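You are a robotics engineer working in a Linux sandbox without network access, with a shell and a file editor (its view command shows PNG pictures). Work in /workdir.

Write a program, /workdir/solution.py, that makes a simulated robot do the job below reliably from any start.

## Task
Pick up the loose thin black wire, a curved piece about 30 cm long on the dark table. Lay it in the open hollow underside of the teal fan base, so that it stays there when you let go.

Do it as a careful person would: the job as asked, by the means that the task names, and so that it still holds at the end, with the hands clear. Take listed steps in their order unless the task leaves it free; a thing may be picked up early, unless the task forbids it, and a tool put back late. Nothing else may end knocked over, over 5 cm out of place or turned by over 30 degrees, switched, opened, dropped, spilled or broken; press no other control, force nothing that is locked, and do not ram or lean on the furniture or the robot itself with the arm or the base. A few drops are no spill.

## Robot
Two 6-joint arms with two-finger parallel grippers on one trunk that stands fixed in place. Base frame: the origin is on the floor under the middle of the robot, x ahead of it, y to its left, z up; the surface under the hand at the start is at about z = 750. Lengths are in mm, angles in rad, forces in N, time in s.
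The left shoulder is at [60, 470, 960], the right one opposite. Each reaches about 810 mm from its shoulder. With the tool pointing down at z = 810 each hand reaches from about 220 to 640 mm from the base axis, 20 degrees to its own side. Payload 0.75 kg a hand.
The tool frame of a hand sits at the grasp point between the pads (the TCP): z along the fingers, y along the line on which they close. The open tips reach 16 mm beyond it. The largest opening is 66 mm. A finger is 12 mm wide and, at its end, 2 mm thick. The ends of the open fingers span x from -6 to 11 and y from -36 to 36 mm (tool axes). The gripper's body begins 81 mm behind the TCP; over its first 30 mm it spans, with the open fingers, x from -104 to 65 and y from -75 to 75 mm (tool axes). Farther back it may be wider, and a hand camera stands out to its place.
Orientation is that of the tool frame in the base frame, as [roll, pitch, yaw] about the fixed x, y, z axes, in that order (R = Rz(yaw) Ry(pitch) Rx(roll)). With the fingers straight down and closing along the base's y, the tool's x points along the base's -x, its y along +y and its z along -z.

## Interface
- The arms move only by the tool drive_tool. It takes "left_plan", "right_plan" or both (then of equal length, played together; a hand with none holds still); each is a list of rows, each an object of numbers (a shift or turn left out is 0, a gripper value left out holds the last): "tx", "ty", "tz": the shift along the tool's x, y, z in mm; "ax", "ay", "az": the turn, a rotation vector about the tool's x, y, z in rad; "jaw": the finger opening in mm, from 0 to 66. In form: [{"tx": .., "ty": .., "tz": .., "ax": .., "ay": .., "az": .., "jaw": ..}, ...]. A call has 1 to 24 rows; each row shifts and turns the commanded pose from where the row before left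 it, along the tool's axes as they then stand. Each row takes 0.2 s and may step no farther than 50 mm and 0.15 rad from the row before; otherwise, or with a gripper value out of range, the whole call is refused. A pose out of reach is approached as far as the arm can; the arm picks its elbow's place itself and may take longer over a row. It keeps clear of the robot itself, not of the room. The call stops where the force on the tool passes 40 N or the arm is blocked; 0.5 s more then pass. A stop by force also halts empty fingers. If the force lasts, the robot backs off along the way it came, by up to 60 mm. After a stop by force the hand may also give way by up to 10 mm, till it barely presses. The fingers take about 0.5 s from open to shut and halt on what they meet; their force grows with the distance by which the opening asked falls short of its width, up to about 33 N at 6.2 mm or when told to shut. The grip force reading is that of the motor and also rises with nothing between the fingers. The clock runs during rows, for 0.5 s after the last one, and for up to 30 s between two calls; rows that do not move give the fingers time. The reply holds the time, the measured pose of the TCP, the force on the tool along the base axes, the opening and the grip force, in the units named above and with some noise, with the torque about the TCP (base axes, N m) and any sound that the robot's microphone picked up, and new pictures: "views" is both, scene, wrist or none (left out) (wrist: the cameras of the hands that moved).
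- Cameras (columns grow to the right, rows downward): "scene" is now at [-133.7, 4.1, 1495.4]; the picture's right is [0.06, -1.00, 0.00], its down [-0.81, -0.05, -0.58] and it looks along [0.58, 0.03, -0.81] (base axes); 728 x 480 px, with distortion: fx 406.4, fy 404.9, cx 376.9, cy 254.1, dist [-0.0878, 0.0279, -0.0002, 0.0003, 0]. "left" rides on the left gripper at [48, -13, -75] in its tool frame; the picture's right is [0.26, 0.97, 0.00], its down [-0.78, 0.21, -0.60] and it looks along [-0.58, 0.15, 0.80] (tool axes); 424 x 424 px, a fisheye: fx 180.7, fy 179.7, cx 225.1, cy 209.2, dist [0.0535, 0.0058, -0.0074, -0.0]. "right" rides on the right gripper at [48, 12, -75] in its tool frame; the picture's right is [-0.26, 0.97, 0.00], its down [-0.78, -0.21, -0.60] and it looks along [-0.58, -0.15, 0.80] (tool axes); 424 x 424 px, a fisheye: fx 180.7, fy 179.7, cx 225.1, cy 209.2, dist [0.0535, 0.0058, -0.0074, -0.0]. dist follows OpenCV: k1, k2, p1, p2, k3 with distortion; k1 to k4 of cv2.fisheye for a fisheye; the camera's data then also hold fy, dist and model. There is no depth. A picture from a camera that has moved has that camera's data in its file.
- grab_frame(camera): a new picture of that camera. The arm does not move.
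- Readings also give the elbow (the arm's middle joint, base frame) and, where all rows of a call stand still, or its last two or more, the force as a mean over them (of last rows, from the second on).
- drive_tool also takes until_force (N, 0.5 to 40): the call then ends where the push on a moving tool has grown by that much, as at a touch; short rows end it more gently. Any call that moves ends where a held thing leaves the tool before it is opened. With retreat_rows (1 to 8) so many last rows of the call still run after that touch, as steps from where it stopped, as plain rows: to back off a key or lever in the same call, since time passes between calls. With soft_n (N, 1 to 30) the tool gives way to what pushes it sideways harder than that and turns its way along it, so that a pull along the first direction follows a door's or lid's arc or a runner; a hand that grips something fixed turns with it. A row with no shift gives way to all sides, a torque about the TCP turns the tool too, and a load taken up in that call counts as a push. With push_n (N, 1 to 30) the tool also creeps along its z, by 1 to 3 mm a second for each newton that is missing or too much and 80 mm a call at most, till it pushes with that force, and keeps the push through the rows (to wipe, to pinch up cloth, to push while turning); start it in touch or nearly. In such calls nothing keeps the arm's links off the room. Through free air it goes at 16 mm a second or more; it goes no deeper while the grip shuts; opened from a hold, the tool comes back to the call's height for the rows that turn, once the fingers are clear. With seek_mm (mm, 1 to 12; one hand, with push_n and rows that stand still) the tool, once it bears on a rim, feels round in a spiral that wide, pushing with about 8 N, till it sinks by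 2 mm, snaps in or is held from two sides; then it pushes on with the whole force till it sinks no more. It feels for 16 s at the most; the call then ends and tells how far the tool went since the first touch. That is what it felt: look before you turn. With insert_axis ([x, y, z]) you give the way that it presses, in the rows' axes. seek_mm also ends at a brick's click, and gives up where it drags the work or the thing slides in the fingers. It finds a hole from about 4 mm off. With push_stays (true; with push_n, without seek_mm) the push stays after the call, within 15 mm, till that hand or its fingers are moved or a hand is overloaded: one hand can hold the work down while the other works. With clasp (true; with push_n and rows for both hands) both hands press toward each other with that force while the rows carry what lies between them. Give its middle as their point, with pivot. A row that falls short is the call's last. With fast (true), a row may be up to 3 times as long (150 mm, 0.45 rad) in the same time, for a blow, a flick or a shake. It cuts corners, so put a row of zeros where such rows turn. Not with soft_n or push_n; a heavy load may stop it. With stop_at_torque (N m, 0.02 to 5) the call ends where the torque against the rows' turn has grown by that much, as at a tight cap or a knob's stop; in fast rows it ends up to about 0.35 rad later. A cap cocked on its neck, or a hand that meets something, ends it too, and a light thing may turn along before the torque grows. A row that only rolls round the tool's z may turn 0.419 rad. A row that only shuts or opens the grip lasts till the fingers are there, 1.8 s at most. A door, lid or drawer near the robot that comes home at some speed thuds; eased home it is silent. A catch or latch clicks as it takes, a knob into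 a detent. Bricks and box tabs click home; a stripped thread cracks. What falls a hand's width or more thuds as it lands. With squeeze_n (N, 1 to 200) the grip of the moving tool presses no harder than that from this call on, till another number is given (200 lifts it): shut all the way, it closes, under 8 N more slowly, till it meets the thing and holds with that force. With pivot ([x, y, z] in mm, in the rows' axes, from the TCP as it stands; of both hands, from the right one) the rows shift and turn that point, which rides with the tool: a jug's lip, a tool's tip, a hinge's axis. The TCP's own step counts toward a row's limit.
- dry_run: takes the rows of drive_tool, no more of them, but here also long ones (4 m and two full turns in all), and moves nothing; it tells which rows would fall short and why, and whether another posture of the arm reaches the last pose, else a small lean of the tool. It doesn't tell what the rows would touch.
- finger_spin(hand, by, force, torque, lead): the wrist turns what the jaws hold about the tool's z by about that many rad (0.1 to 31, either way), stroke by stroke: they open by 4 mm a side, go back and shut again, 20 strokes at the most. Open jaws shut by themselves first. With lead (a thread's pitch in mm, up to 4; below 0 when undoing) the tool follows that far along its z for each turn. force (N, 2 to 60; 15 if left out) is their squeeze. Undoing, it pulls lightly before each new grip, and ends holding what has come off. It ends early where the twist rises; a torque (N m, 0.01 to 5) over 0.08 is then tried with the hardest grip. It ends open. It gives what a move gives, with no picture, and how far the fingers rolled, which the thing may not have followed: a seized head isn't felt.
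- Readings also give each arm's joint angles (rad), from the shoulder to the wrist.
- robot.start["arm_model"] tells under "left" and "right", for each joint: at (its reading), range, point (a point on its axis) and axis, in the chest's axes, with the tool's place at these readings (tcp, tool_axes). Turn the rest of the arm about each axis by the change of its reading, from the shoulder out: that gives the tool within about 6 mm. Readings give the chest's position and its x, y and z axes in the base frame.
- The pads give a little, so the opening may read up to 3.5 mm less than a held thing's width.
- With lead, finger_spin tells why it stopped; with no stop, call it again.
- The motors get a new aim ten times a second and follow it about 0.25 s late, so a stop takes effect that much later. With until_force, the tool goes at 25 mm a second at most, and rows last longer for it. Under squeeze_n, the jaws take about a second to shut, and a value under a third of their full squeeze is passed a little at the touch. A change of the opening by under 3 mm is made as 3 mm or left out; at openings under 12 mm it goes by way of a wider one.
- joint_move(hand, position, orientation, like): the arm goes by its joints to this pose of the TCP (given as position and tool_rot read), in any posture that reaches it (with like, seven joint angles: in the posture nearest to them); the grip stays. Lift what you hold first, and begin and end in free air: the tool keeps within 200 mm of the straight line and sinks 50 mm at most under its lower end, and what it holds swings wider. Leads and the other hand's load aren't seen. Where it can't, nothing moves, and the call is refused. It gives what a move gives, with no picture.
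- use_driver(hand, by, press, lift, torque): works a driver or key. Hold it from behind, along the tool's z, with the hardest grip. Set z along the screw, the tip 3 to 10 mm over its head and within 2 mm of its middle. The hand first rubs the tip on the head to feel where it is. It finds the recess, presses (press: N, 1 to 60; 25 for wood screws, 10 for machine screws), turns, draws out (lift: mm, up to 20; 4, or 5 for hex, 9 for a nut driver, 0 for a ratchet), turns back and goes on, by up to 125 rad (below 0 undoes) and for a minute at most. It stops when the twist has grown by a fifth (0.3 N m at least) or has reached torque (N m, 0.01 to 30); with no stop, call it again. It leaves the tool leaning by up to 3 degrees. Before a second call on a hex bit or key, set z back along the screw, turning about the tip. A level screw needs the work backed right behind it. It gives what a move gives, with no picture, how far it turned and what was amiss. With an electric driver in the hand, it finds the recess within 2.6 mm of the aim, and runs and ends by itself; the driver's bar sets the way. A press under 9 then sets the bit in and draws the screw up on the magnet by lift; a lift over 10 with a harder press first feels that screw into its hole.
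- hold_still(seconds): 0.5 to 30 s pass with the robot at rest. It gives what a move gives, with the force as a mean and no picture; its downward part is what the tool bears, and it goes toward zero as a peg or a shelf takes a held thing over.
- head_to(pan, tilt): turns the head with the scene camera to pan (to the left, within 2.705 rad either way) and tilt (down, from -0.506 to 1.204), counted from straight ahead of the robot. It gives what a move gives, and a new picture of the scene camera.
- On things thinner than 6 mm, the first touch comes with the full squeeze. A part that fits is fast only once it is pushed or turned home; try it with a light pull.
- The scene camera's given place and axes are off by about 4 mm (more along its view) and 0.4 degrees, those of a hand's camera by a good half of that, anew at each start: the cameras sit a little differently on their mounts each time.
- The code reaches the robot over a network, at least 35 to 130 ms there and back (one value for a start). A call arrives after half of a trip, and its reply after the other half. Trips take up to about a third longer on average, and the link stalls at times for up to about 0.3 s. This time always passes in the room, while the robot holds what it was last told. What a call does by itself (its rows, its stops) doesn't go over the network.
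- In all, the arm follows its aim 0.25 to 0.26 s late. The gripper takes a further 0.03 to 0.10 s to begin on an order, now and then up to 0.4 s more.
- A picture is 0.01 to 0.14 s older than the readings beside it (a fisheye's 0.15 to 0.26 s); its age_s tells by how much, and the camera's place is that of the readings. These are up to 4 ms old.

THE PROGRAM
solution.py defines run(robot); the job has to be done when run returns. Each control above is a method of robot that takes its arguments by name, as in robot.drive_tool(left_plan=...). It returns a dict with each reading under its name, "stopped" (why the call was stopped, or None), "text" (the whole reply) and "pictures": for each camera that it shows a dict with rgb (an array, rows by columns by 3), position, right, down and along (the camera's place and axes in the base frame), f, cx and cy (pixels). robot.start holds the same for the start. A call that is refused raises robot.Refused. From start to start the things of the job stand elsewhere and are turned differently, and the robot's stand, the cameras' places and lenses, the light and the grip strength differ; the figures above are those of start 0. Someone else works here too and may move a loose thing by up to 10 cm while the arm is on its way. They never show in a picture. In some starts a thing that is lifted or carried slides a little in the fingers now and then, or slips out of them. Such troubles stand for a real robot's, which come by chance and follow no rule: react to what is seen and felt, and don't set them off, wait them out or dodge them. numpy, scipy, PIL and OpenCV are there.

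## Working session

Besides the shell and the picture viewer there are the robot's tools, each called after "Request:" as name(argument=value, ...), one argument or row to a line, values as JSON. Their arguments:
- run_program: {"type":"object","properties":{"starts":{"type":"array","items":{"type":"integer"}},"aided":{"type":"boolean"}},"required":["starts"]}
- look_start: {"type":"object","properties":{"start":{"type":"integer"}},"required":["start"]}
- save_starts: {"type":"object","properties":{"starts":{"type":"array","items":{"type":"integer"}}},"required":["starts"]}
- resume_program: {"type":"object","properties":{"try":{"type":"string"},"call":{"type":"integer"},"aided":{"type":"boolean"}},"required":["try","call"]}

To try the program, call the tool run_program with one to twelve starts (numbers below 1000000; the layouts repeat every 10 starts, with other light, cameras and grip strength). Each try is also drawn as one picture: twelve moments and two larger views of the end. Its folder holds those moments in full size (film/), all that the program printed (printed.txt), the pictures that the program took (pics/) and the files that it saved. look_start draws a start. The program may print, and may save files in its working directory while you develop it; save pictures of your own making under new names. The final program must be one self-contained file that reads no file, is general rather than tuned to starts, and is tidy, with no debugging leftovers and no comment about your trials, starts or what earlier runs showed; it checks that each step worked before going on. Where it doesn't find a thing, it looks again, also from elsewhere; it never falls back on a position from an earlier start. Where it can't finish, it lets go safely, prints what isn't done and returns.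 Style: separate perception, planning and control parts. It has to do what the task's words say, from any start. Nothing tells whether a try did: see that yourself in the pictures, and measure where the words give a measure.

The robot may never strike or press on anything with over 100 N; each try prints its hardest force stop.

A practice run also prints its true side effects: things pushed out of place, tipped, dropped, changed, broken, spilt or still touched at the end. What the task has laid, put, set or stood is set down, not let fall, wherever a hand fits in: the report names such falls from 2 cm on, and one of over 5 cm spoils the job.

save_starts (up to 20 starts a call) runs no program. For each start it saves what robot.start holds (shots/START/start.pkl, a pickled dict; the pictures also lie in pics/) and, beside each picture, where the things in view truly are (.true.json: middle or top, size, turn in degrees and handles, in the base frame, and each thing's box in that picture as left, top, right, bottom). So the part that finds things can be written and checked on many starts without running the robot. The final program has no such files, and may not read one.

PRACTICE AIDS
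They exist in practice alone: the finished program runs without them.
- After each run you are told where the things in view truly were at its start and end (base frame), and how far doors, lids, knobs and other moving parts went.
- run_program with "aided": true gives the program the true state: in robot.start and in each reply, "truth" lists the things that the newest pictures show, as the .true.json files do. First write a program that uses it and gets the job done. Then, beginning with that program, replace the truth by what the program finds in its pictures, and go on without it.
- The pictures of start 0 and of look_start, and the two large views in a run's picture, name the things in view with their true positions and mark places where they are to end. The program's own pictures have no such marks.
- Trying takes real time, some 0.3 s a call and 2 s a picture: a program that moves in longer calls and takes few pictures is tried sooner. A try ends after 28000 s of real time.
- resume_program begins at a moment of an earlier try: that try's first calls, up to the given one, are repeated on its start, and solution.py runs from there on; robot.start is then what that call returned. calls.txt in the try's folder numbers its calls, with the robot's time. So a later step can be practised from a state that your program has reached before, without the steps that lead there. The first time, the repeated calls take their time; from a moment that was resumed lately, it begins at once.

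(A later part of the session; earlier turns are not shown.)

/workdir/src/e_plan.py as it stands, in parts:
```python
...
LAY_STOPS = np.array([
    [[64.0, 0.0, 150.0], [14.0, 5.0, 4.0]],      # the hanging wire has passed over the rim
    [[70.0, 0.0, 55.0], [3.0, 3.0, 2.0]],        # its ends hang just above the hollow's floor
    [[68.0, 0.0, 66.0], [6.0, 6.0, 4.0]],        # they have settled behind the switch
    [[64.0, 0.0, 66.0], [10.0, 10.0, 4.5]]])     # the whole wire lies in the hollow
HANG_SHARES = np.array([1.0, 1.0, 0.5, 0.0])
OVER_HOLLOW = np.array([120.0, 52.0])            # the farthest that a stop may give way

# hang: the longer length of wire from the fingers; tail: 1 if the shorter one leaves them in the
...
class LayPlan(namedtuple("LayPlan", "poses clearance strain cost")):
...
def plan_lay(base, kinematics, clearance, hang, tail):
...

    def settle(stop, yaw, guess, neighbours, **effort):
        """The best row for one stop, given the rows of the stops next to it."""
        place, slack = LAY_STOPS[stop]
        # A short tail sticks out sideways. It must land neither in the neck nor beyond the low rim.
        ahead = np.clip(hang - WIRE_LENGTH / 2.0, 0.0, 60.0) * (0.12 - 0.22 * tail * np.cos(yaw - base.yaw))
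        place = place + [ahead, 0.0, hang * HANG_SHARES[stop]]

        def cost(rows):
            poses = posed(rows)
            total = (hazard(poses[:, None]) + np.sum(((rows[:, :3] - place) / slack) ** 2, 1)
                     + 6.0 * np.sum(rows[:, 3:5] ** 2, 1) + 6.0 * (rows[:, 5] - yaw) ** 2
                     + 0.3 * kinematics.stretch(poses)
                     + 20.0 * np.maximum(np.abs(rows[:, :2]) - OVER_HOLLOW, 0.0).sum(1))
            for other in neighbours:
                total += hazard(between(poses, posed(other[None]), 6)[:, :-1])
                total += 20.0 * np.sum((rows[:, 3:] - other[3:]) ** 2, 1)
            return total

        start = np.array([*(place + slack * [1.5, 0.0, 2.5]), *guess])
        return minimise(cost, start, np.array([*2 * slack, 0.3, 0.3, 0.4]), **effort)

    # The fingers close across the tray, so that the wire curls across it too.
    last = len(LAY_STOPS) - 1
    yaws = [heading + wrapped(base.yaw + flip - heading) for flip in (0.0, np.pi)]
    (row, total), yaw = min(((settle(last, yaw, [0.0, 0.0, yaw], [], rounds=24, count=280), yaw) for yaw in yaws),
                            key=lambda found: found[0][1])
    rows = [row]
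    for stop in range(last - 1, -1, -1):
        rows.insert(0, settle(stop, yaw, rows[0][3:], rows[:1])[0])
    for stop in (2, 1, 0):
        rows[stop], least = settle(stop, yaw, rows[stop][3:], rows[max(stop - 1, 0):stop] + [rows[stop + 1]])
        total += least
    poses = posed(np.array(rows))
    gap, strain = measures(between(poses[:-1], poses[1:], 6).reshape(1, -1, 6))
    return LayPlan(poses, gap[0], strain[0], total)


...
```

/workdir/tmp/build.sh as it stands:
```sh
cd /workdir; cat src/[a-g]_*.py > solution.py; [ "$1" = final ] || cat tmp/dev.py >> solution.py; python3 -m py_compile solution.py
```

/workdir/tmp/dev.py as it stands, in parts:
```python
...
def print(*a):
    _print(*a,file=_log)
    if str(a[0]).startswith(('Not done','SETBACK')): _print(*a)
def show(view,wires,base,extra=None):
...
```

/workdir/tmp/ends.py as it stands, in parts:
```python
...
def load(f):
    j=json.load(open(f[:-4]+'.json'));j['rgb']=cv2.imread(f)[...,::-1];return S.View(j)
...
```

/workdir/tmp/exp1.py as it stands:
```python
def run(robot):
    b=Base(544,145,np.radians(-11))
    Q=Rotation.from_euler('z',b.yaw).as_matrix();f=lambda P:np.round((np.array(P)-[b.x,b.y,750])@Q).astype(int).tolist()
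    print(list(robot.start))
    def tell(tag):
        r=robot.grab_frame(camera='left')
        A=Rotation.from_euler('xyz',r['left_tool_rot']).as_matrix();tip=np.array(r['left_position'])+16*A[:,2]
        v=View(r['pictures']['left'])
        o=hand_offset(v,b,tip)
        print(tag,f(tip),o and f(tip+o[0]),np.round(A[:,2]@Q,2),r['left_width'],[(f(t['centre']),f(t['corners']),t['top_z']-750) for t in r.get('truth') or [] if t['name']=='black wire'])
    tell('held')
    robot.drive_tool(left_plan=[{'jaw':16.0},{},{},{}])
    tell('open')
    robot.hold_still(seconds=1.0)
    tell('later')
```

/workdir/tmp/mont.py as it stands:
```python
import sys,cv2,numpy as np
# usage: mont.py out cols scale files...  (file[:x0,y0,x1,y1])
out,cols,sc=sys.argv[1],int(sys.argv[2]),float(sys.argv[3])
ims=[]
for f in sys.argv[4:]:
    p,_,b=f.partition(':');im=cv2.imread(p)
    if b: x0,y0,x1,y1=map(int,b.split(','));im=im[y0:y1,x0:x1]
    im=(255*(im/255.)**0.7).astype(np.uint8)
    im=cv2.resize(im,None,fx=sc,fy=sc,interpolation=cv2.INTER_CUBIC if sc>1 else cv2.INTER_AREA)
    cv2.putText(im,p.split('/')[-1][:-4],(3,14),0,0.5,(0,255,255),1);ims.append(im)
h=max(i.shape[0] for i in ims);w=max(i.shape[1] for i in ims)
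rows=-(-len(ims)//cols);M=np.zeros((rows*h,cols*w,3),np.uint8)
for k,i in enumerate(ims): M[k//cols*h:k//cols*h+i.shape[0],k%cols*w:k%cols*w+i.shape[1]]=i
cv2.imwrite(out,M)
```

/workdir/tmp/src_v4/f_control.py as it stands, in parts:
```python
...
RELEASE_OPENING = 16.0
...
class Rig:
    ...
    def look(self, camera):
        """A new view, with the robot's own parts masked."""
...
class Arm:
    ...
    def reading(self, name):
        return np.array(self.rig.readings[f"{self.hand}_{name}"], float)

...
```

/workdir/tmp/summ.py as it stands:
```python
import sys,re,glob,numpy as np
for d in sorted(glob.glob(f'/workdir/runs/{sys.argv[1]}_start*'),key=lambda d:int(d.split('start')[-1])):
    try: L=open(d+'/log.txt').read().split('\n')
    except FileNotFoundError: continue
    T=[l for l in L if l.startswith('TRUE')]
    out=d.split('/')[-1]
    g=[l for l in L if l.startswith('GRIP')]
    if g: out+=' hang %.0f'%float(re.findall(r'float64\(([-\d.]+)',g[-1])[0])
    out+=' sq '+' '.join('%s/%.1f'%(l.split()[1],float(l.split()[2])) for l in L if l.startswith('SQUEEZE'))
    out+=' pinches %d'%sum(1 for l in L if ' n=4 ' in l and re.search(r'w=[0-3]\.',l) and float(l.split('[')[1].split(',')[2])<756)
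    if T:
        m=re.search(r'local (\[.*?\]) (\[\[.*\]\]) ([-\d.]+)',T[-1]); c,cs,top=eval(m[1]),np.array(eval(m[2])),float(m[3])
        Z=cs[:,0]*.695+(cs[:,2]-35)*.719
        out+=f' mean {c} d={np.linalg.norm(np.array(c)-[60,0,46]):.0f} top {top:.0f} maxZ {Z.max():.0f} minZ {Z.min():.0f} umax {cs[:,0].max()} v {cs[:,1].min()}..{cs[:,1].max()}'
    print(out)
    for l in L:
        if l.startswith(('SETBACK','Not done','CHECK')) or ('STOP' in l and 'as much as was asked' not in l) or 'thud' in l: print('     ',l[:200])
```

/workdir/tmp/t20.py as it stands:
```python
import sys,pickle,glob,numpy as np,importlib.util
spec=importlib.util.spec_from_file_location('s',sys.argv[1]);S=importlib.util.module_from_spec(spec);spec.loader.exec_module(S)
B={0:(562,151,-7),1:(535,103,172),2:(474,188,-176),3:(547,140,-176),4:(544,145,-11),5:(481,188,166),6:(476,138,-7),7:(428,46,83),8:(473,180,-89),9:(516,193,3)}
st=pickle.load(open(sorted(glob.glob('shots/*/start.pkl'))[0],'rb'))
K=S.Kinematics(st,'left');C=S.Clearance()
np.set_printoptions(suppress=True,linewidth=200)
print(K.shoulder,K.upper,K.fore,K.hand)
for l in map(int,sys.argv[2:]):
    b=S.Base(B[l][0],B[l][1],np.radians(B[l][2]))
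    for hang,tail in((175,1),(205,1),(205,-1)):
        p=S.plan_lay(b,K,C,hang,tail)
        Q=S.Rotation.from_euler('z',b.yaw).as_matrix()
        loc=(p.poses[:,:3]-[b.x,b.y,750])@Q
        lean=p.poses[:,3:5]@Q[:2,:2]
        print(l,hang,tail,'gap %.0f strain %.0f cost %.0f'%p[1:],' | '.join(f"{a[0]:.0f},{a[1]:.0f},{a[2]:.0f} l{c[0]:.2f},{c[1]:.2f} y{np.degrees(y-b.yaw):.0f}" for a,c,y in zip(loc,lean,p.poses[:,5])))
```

Request:
resume_program(
  try="024_start104",
  call=82,
  aided=true,
)

```text
start 104: the program crashed; ended at 136 s after 1 calls; force stops 0; side effects: black wire is still touched; picture: runs/025_start104/film.png
truly, at the start (base frame, mm): black wire middle [250.0, 233.0, 751.0]; fan base middle [544.0, 145.0, 785.0], turned -11.0 degrees; front cover middle [628.0, -94.0, 765.0], turned -74.0 degrees
truly, at the end (base frame, mm): black wire middle [635.0, 108.0, 794.0]; fan base middle [544.0, 145.0, 785.0], turned -11.0 degrees; speed switch middle [628.0, 123.0, 789.0], turned -11.0 degrees; switch screw middle [638.0, 171.0, 783.0], turned -11.0 degrees; low key middle [617.0, 135.0, 770.0], slid to -0.0 (shut 0.0, open 6.0); off key middle [620.0, 153.0, 770.0], slid to -0.0 (shut 0.0, open 6.0); medium key middle [613.0, 117.0, 770.0], slid to -0.0 (shut 0.0, open 6.0); high key middle [609.0, 99.0, 770.0], slid to -0.0 (shut 0.0, open 6.0); motor cowl middle [781.0, 4.0, 811.0], turned 29.0 degrees; swing link middle [728.0, 296.0, 751.0], turned -65.0 degrees; front cover middle [628.0, -94.0, 765.0], turned -74.0 degrees; long screw middle [721.0, -76.0, 753.0], turned 165.0 degrees; steel screw dish middle [825.0, 285.0, 760.0], turned -90.0 degrees; tilt joint middle [724.0, -133.0, 762.0], turned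 89.0 degrees; wing bolt middle [690.0, -184.0, 755.0], turned -16.0 degrees; swing knob middle [616.0, -185.0, 758.0], turned -95.0 degrees
truly, parts that move: crank wheel turns from 0 (shut) to 360 (open) degrees: 0 at the start, 0 to 0 on the way, 0 at the end; low key slides from 0 (shut) to 6 (open) mm: -0 at the start, -0 to -0 on the way, -0 at the end; off key slides from 0 (shut) to 6 (open) mm: -0 at the start, -0 to -0 on the way, -0 at the end; medium key slides from 0 (shut) to 6 (open) mm: -0 at the start, -0 to -0 on the way, -0 at the end; high key slides from 0 (shut) to 6 (open) mm: -0 at the start, -0 to -0 on the way, -0 at the end
['stopped', 'text', 'time_s', 'left_position', 'left_tool_rot', 'left_ft_force', 'left_ft_torque', 'left_width', 'left_grip_force', 'left_joint angles', 'left_elbow', 'right_position', 'right_tool_rot', 'right_ft_force', 'right_ft_torque', 'right_width', 'right_grip_force', 'right_joint angles', 'right_elbow', "left joints allow a turn about the tool's z of", 'chest position', 'chest axes', 'head pan, tilt', 'truth', 'pictures', 'arm_model']
Traceback (most recent call last):
  File "solution.py", line 1379, in run
    tell('held')
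    ~~~~^^^^^^^^
  File "solution.py", line 1375, in tell
    A=Rotation.from_euler('xyz',r['left_tool_rot']).as_matrix();tip=np.array(r['left_position'])+16*A[:,2]
                                ~^^^^^^^^^^^^^^^^^
KeyError: 'left_tool_rot'
```

```bash
cd /workdir && python3 - <<'E'
s=open('tmp/exp1.py').read()
s=s.replace("    print(list(robot.start))\n","    R=dict(robot.start)\n").replace("r=robot.grab_frame(camera='left')","R.update(robot.grab_frame(camera='left'));r=R").replace("    robot.drive_tool(left_plan=[{'jaw':16.0},{},{},{}])","    R.update(robot.drive_tool(left_plan=[{'jaw':16.0},{},{},{}]))")
open('tmp/exp1.py','w').write(s)
E
cat tmp/final_v1.py tmp/exp1.py > solution.py
```

```text
(no output)
```

Request:
resume_program(
  try="024_start104",
  call=82,
  aided=true,
)

```text
start 104: the program ran to its end; ended at 140 s after 5 calls; force stops 0; side effects: none; picture: runs/026_start104/film.png
truly, at the start (base frame, mm): black wire middle [250.0, 233.0, 751.0]; fan base middle [544.0, 145.0, 785.0], turned -11.0 degrees; front cover middle [628.0, -94.0, 765.0], turned -74.0 degrees
truly, at the end (base frame, mm): black wire middle [668.0, 104.0, 760.0]; fan base middle [544.0, 145.0, 785.0], turned -11.0 degrees; speed switch middle [628.0, 123.0, 789.0], turned -11.0 degrees; switch screw middle [638.0, 171.0, 783.0], turned -11.0 degrees; low key middle [617.0, 135.0, 770.0], slid to -0.0 (shut 0.0, open 6.0); off key middle [620.0, 153.0, 770.0], slid to -0.0 (shut 0.0, open 6.0); medium key middle [613.0, 117.0, 770.0], slid to -0.0 (shut 0.0, open 6.0); high key middle [609.0, 99.0, 770.0], slid to -0.0 (shut 0.0, open 6.0); motor cowl middle [781.0, 4.0, 811.0], turned 29.0 degrees; swing link middle [728.0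, 296.0, 751.0], turned -65.0 degrees; front cover middle [628.0, -94.0, 765.0], turned -74.0 degrees; long screw middle [721.0, -76.0, 753.0], turned 165.0 degrees; steel screw dish middle [825.0, 285.0, 760.0], turned -90.0 degrees; tilt joint middle [724.0, -133.0, 762.0], turned 89.0 degrees; wing bolt middle [690.0, -184.0, 755.0], turned -16.0 degrees; swing knob middle [616.0, -185.0, 758.0], turned -95.0 degrees
truly, parts that move: low key slides from 0 (shut) to 6 (open) mm: -0 at the start, -0 to -0 on the way, -0 at the end; off key slides from 0 (shut) to 6 (open) mm: -0 at the start, -0 to -0 on the way, -0 at the end; medium key slides from 0 (shut) to 6 (open) mm: -0 at the start, -0 to -0 on the way, -0 at the end; high key slides from 0 (shut) to 6 (open) mm: -0 at the start, -0 to -0 on the way, -0 at the end
held [109, -3, 94] [106, -1, 94] [ 0.52 -0.24 -0.82] 1.4 [([96, -19, 44], [[108, 36, 17], [77, 21, 45], [81, -43, 60], [102, -54, 23]], 85.0)]
open [109, -3, 93] [105, -3, 93] [ 0.52 -0.24 -0.82] 16.6 [([130, -17, 10], [[164, 11, 4], [101, 19, 9], [117, -53, 15], [147, -45, 18]], 20.0)]
later [109, -3, 93] [105, -3, 93] [ 0.52 -0.24 -0.82] 16.6 [([130, -17, 10], [[164, 11, 4], [101, 19, 9], [117, -53, 15], [147, -45, 18]], 20.0)]
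```

```bash
cd /workdir && cp tmp/final_v1.py solution.py && python3 tmp/mont.py tmp/m.png 3 1.3 runs/026_start104/pics/*_left.png; ls runs/026_start104/pics
```

```text
104_left.json
104_left.png
106_left.json
106_left.png
108_left.json
108_left.png
```

View /workdir/tmp/m.png

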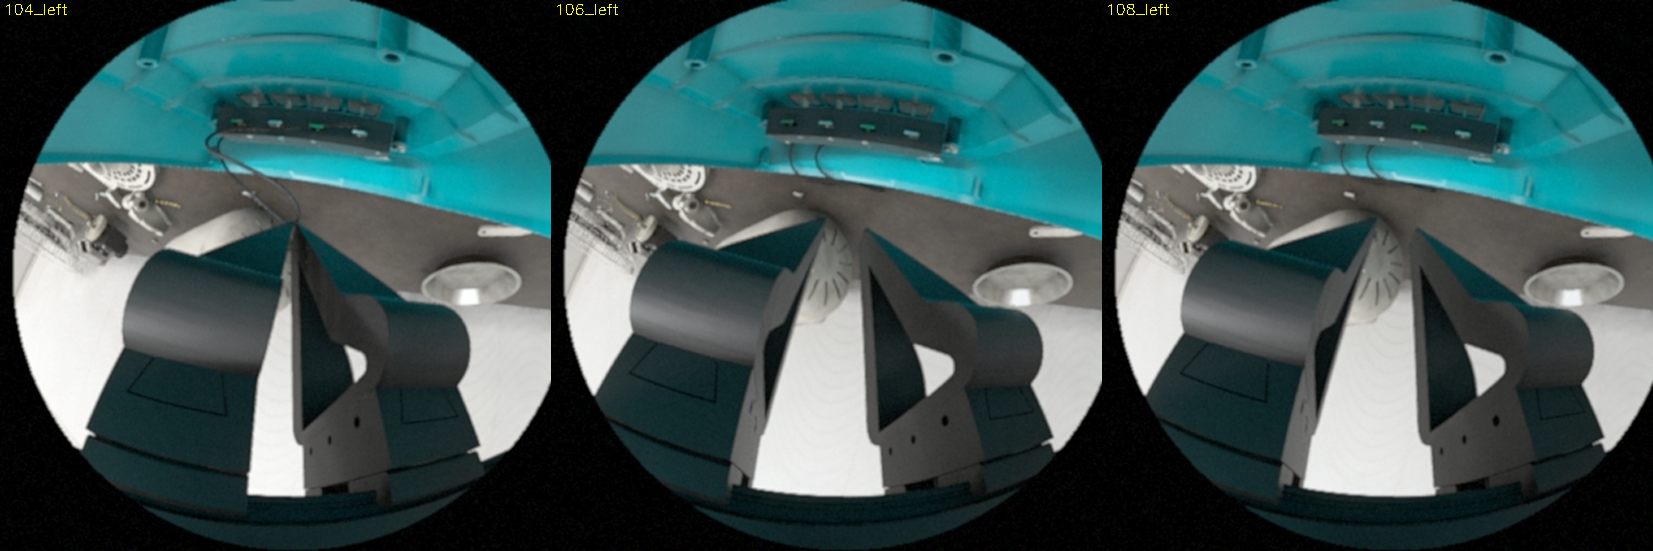

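```bash
cd /workdir && cat > tmp/t21.py <<'E'
import sys,glob,pickle,numpy as np
from scipy.spatial.transform import Rotation
B={0:(562,151,-7),1:(535,103,172),2:(474,188,-176),3:(547,140,-176),4:(544,145,-11),5:(481,188,166),6:(476,138,-7),7:(428,46,83),8:(473,180,-89),9:(516,193,3)}
for d in sys.argv[1:]:
    b=B[int(d[-1])];Q=Rotation.from_euler('z',b[2],degrees=True).as_matrix();f=lambda P:np.round((np.array(P)-[b[0],b[1],750])@Q).astype(int).tolist()
    print(d[5:],[l.split('(np')[1][8:13]+l.split('), ')[1][:2] for l in open(d+'/log.txt') if l.startswith('GRIP')][-1:])
    was=False
    for fn in sorted(glob.glob(d+'/look*.pkl')):
        r,p,t=pickle.load(open(fn,'rb'))
        if 'left' not in p: continue
        A=Rotation.from_euler('xyz',r['left_tool_rot']).as_matrix();tip=np.array(r['left_position'])+16*A[:,2]
        w=[x for x in t or [] if x['name']=='black wire']
        held=r['left_width']<5
        if w and (held and f(tip)[2]<300 or was and not held): print('   ','held' if held else 'free',f(tip),'mean',f(w[0]['centre']),f(w[0]['corners']),round(w[0]['top_z']-750))
        was=held
E
python3 tmp/t21.py runs/020_start{70,74,80,84,90,94,76,79} runs/023_start{40,46,49}
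```

```text
020_start70 ['(200.-1']
    held [91, 0, 257] mean [94, -4, 169] [[115, 33, 70], [115, 33, 70], [82, -3, 238], [96, -13, 149]] 253
    held [115, 3, 93] mean [106, -24, 38] [[121, 31, 24], [121, 31, 24], [95, -59, 36], [96, -59, 27]] 90
    free [115, -1, 164] mean [95, -21, 33] [[109, -39, 22], [113, 33, 20], [67, 11, 60], [94, -59, 33]] 64
020_start74 ['(189.-1']
    held [83, -9, 248] mean [84, -9, 157] [[110, 13, 57], [110, 13, 57], [67, -10, 103], [67, -10, 103]] 239
    held [103, -8, 84] mean [93, -26, 44] [[115, 24, 12], [75, 18, 43], [72, -46, 62], [96, -63, 28]] 78
    free [107, -4, 159] mean [82, -24, 38] [[112, 25, 10], [52, 3, 58], [62, -44, 48], [101, -57, 19]] 67
020_start80 ['(248.-1']
    held [91, 2, 265] mean [94, -3, 173] [[107, 35, 54], [107, 35, 54], [82, -5, 200], [97, -13, 135]] 267
    held [115, -5, 86] mean [101, -26, 38] [[101, 30, 11], [101, 30, 11], [75, -65, 52], [92, -71, 34]] 88
    free [102, -3, 185] mean [92, -16, 34] [[100, 29, 10], [78, 26, 68], [68, -57, 43], [100, -59, 20]] 70
020_start84 ['(182.-1']
    held [78, -3, 241] mean [77, 0, 151] [[88, 43, 68], [88, 43, 68], [68, -6, 175], [84, -10, 148]] 232
    held [104, -1, 87] mean [99, -16, 31] [[107, 44, 17], [107, 44, 17], [76, -39, 35], [105, -48, 25]] 80
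    free [105, 6, 159] mean [94, -16, 23] [[105, 44, 17], [65, 11, 49], [82, -47, 26], [108, -45, 21]] 52
020_start90 ['(233.-1']
    held [90, -3, 286] mean [95, -4, 195] [[100, 36, 76], [100, 36, 76], [76, -11, 215], [104, -14, 157]] 287
    held [115, -3, 82] mean [104, -30, 39] [[105, 30, 12], [105, 30, 12], [88, -78, 55], [99, -79, 38]] 85
    free [104, -6, 183] mean [102, -16, 20] [[120, 28, 14], [103, 31, 10], [83, -56, 40], [109, -55, 12]] 53
020_start94 ['(200.-1']
    held [87, 3, 259] mean [86, 1, 171] [[98, 45, 82], [98, 45, 82], [75, -5, 204], [95, -7, 159]] 253
    held [109, -2, 84] mean [97, -19, 35] [[108, 39, 18], [108, 39, 18], [72, -40, 44], [102, -55, 30]] 78
    free [105, 3, 176] mean [97, -17, 28] [[107, 39, 18], [107, 39, 18], [78, -42, 33], [103, -51, 22]] 61
020_start76 ['(194.-1']
    held [84, -8, 245] mean [77, -10, 163] [[104, 25, 57], [104, 25, 57], [48, -7, 134], [83, -20, 136]] 247
    held [95, -1, 67] mean [90, -23, 33] [[110, 21, 5], [101, 35, 10], [70, -55, 43], [99, -56, 20]] 68
    free [78, -1, 159] mean [84, -21, 30] [[112, -43, 11], [101, 35, 10], [56, 6, 50], [80, -59, 32]] 54
020_start79 ['(194.-1']
    held [92, -7, 250] mean [96, -4, 170] [[116, 35, 66], [116, 35, 66], [67, -3, 140], [107, -14, 144]] 253
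    held [101, -2, 68] mean [95, -22, 36] [[106, 39, 15], [106, 39, 15], [70, -38, 43], [98, -66, 33]] 70
    free [84, -2, 160] mean [85, -19, 32] [[108, -32, 5], [100, 38, 14], [53, -1, 52], [90, -60, 34]] 63
023_start40 ['(203.-1']
    held [90, 8, 260] mean [92, 4, 173] [[114, 42, 76], [114, 42, 76], [80, 1, 226], [96, -5, 154]] 257
    held [115, 14, 83] mean [106, -16, 35] [[114, 37, 24], [114, 37, 24], [99, -52, 31], [101, -53, 22]] 80
    free [115, 4, 172] mean [103, -15, 29] [[110, 38, 24], [86, 19, 56], [99, -53, 27], [100, -53, 22]] 59
023_start46 ['(182.-1']
    held [77, -2, 238] mean [71, -3, 159] [[91, 35, 68], [91, 35, 68], [49, -2, 108], [80, -12, 146]] 240
    held [93, 0, 69] mean [97, -18, 30] [[112, 31, 8], [100, 47, 16], [70, -40, 40], [106, -51, 22]] 70
    free [74, 2, 157] mean [95, -17, 26] [[95, 45, 15], [95, 45, 15], [74, -46, 32], [115, -43, 19]] 53
023_start49 ['(218.-1']
    held [94, -6, 275] mean [98, -3, 190] [[109, -13, 157], [106, 38, 77], [66, -2, 180], [69, -6, 197]] 278
    held [97, -3, 71] mean [97, -22, 33] [[102, 42, 12], [102, 42, 12], [85, -69, 49], [92, -70, 33]] 72
    free [88, -2, 175] mean [90, -13, 27] [[122, -26, 8], [99, 42, 11], [72, 22, 45], [78, -56, 33]] 58
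```

```bash
cd /workdir && export OMP_NUM_THREADS=1 OPENBLAS_NUM_THREADS=1 && python3 - <<'E'
p='src/e_plan.py'
s=open(p).read()
s=s.replace('''HANG_SHARES = np.array([1.0, 1.0, 0.5, 0.0])
OVER_HOLLOW = np.array([120.0, 52.0])            # the farthest that a stop may give way
''','''# A hand that cannot get behind the switch draws the ends off it, into the trough in front of it.
# The fingers then let go inward of the ends, so that the wire sinks away from the low rim.
TROUGH_STOPS = np.array([
    LAY_STOPS[0],
    [[88.0, 0.0, 55.0], [3.0, 3.0, 2.0]],
    [[128.0, 0.0, 52.0], [2.0, 4.0, 3.0]],
    LAY_STOPS[3]])
HANG_SHARES = np.array([1.0, 1.0, 0.5, 0.0])
SWITCH_FRONT = 101.0
OVER_HOLLOW = np.array([130.0, 52.0])            # the farthest that a stop may give way
''')
s=s.replace('''    def settle(stop, yaw, guess, neighbours, **effort):
        """The best row for one stop, given the rows of the stops next to it."""
        place, slack = LAY_STOPS[stop]
''','''    def settle(stops, stop, yaw, guess, neighbours, **effort):
        """The best row for one stop, given the rows of the stops next to it."""
        place, slack = stops[stop]
''')
s=s.replace('''    (row, total), yaw = min(((settle(last, yaw, [0.0, 0.0, yaw], [], rounds=24, count=280), yaw) for yaw in yaws),
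                            key=lambda found: found[0][1])
    rows = [row]
    for stop in range(last - 1, -1, -1):
        rows.insert(0, settle(stop, yaw, rows[0][3:], rows[:1])[0])
    for stop in (2, 1, 0):
        rows[stop], least = settle(stop, yaw, rows[stop][3:], rows[max(stop - 1, 0):stop] + [rows[stop + 1]])
''','''    ends = [(settle(LAY_STOPS, last, yaw, [0.0, 0.0, yaw], [], rounds=24, count=280), yaw) for yaw in yaws]
    (row, total), yaw = min(ends, key=lambda end: end[0][1])
    stops, rows = LAY_STOPS if row[0] < SWITCH_FRONT else TROUGH_STOPS, [row]
    for stop in range(last - 1, -1, -1):
        rows.insert(0, settle(stops, stop, yaw, rows[0][3:], rows[:1])[0])
    for stop in (2, 1, 0):
        rows[stop], least = settle(stops, stop, yaw, rows[stop][3:], rows[max(stop - 1, 0):stop] + [rows[stop + 1]])
''')
open(p,'w').write(s)
E
sh tmp/build.sh final; python3 tmp/t20.py solution.py 0 4 6 9
```

```text
[ 60.  470.  959.9] 305.853249124478 299.99056651834906 199.71041535182883
0 175 1 gap 20 strain 0 cost 140 58,0,325 l-0.81,0.41 y2 | 87,0,230 l-0.74,0.40 y3 | 128,-2,141 l-0.68,0.33 y0 | 107,1,87 l-0.54,0.26 y-15
0 205 1 gap 20 strain 0 cost 130 54,0,355 l-0.86,0.43 y-3 | 84,0,260 l-0.78,0.41 y-4 | 124,1,155 l-0.67,0.40 y-7 | 103,-2,89 l-0.53,0.26 y-14
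0 205 -1 gap 23 strain 0 cost 143 71,0,354 l-0.94,0.41 y-4 | 101,0,260 l-0.88,0.39 y-4 | 130,2,156 l-0.75,0.40 y-5 | 118,-7,89 l-0.61,0.28 y-19
4 175 1 gap 24 strain 0 cost 103 58,0,325 l-0.75,0.43 y-6 | 88,0,230 l-0.68,0.45 y-8 | 127,1,141 l-0.64,0.40 y-6 | 105,-2,86 l-0.50,0.20 y-17
4 205 1 gap 24 strain 0 cost 106 55,0,355 l-0.84,0.38 y-2 | 84,-0,260 l-0.75,0.36 y-3 | 125,1,154 l-0.67,0.38 y-5 | 105,-4,87 l-0.48,0.27 y-15
4 205 -1 gap 24 strain 0 cost 127 72,0,355 l-0.90,0.40 y-2 | 102,0,260 l-0.83,0.40 y-4 | 130,-3,158 l-0.77,0.37 y-1 | 106,-4,86 l-0.51,0.22 y-17
6 175 1 gap 30 strain 0 cost 38 58,0,325 l-0.47,0.46 y-4 | 69,0,230 l-0.30,0.42 y-5 | 71,4,155 l-0.09,0.43 y-8 | 84,3,74 l-0.09,0.19 y-6
6 205 1 gap 28 strain 0 cost 40 54,0,354 l-0.50,0.52 y-5 | 66,0,260 l-0.33,0.48 y-6 | 71,0,171 l-0.15,0.50 y-10 | 83,4,73 l-0.08,0.22 y-5
6 205 -1 gap 31 strain 0 cost 31 71,0,355 l-0.59,0.50 y-1 | 84,0,260 l-0.42,0.45 y-1 | 86,3,170 l-0.17,0.42 y-2 | 95,0,72 l-0.23,0.22 y-8
9 175 1 gap 29 strain 0 cost 35 58,0,325 l-0.43,0.51 y-2 | 69,0,230 l-0.26,0.48 y-3 | 76,-1,153 l-0.13,0.56 y-4 | 82,-0,73 l-0.08,0.24 y-7
9 205 1 gap 28 strain 0 cost 38 55,0,355 l-0.49,0.53 y-4 | 66,-0,260 l-0.30,0.50 y-5 | 69,3,169 l-0.12,0.51 y-9 | 83,0,73 l-0.08,0.24 y-7
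9 205 -1 gap 31 strain 0 cost 30 72,0,354 l-0.56,0.53 y-0 | 84,0,260 l-0.39,0.49 y-0 | 87,2,170 l-0.16,0.49 y-2 | 95,1,72 l-0.23,0.21 y-8
```

```bash
cd /workdir && cat >> tmp/dev.py <<'E'
def _wrap(cls,name,after=None,before=None):
    old=getattr(cls,name)
    def new(self,*a,**k):
        if before: before(self,*a)
        r=old(self,*a,**k)
        if after: after(self,r,*a)
        return r
    setattr(cls,name,new)
_wrap(Job,'choose_grip',lambda s,g,*a:print('GRIP',np.round(g.pose,2),g[1:],s.tail_costs))
_wrap(Arm,'squeeze',lambda s,r:print('squeeze',s.reading('width'),r))
_wrap(Arm,'strand_at_tips',lambda s,r,*a:print('CHECK tips',round(r,3)))
_wrap(Arm,'open_to',None,lambda s,o:o==RELEASE_OPENING and s.rig.look(s.hand))
_hand_offset=hand_offset
def hand_offset(*a):
    o=_hand_offset(*a)
    print("OFFSET", o and (np.round(o[0], 1), np.round(Rotation.from_matrix(o[1]).as_rotvec(degrees=True), 1)))
    return o
E
sed -i "s/startswith(('Not done','SETBACK'))/startswith(('Not done','Trying'))/" tmp/dev.py
sed -i "s/('SETBACK','Not done','CHECK')/('Trying','Not done','OFFSET None')/" tmp/summ.py
sh tmp/build.sh
```

```text
(no output)
```

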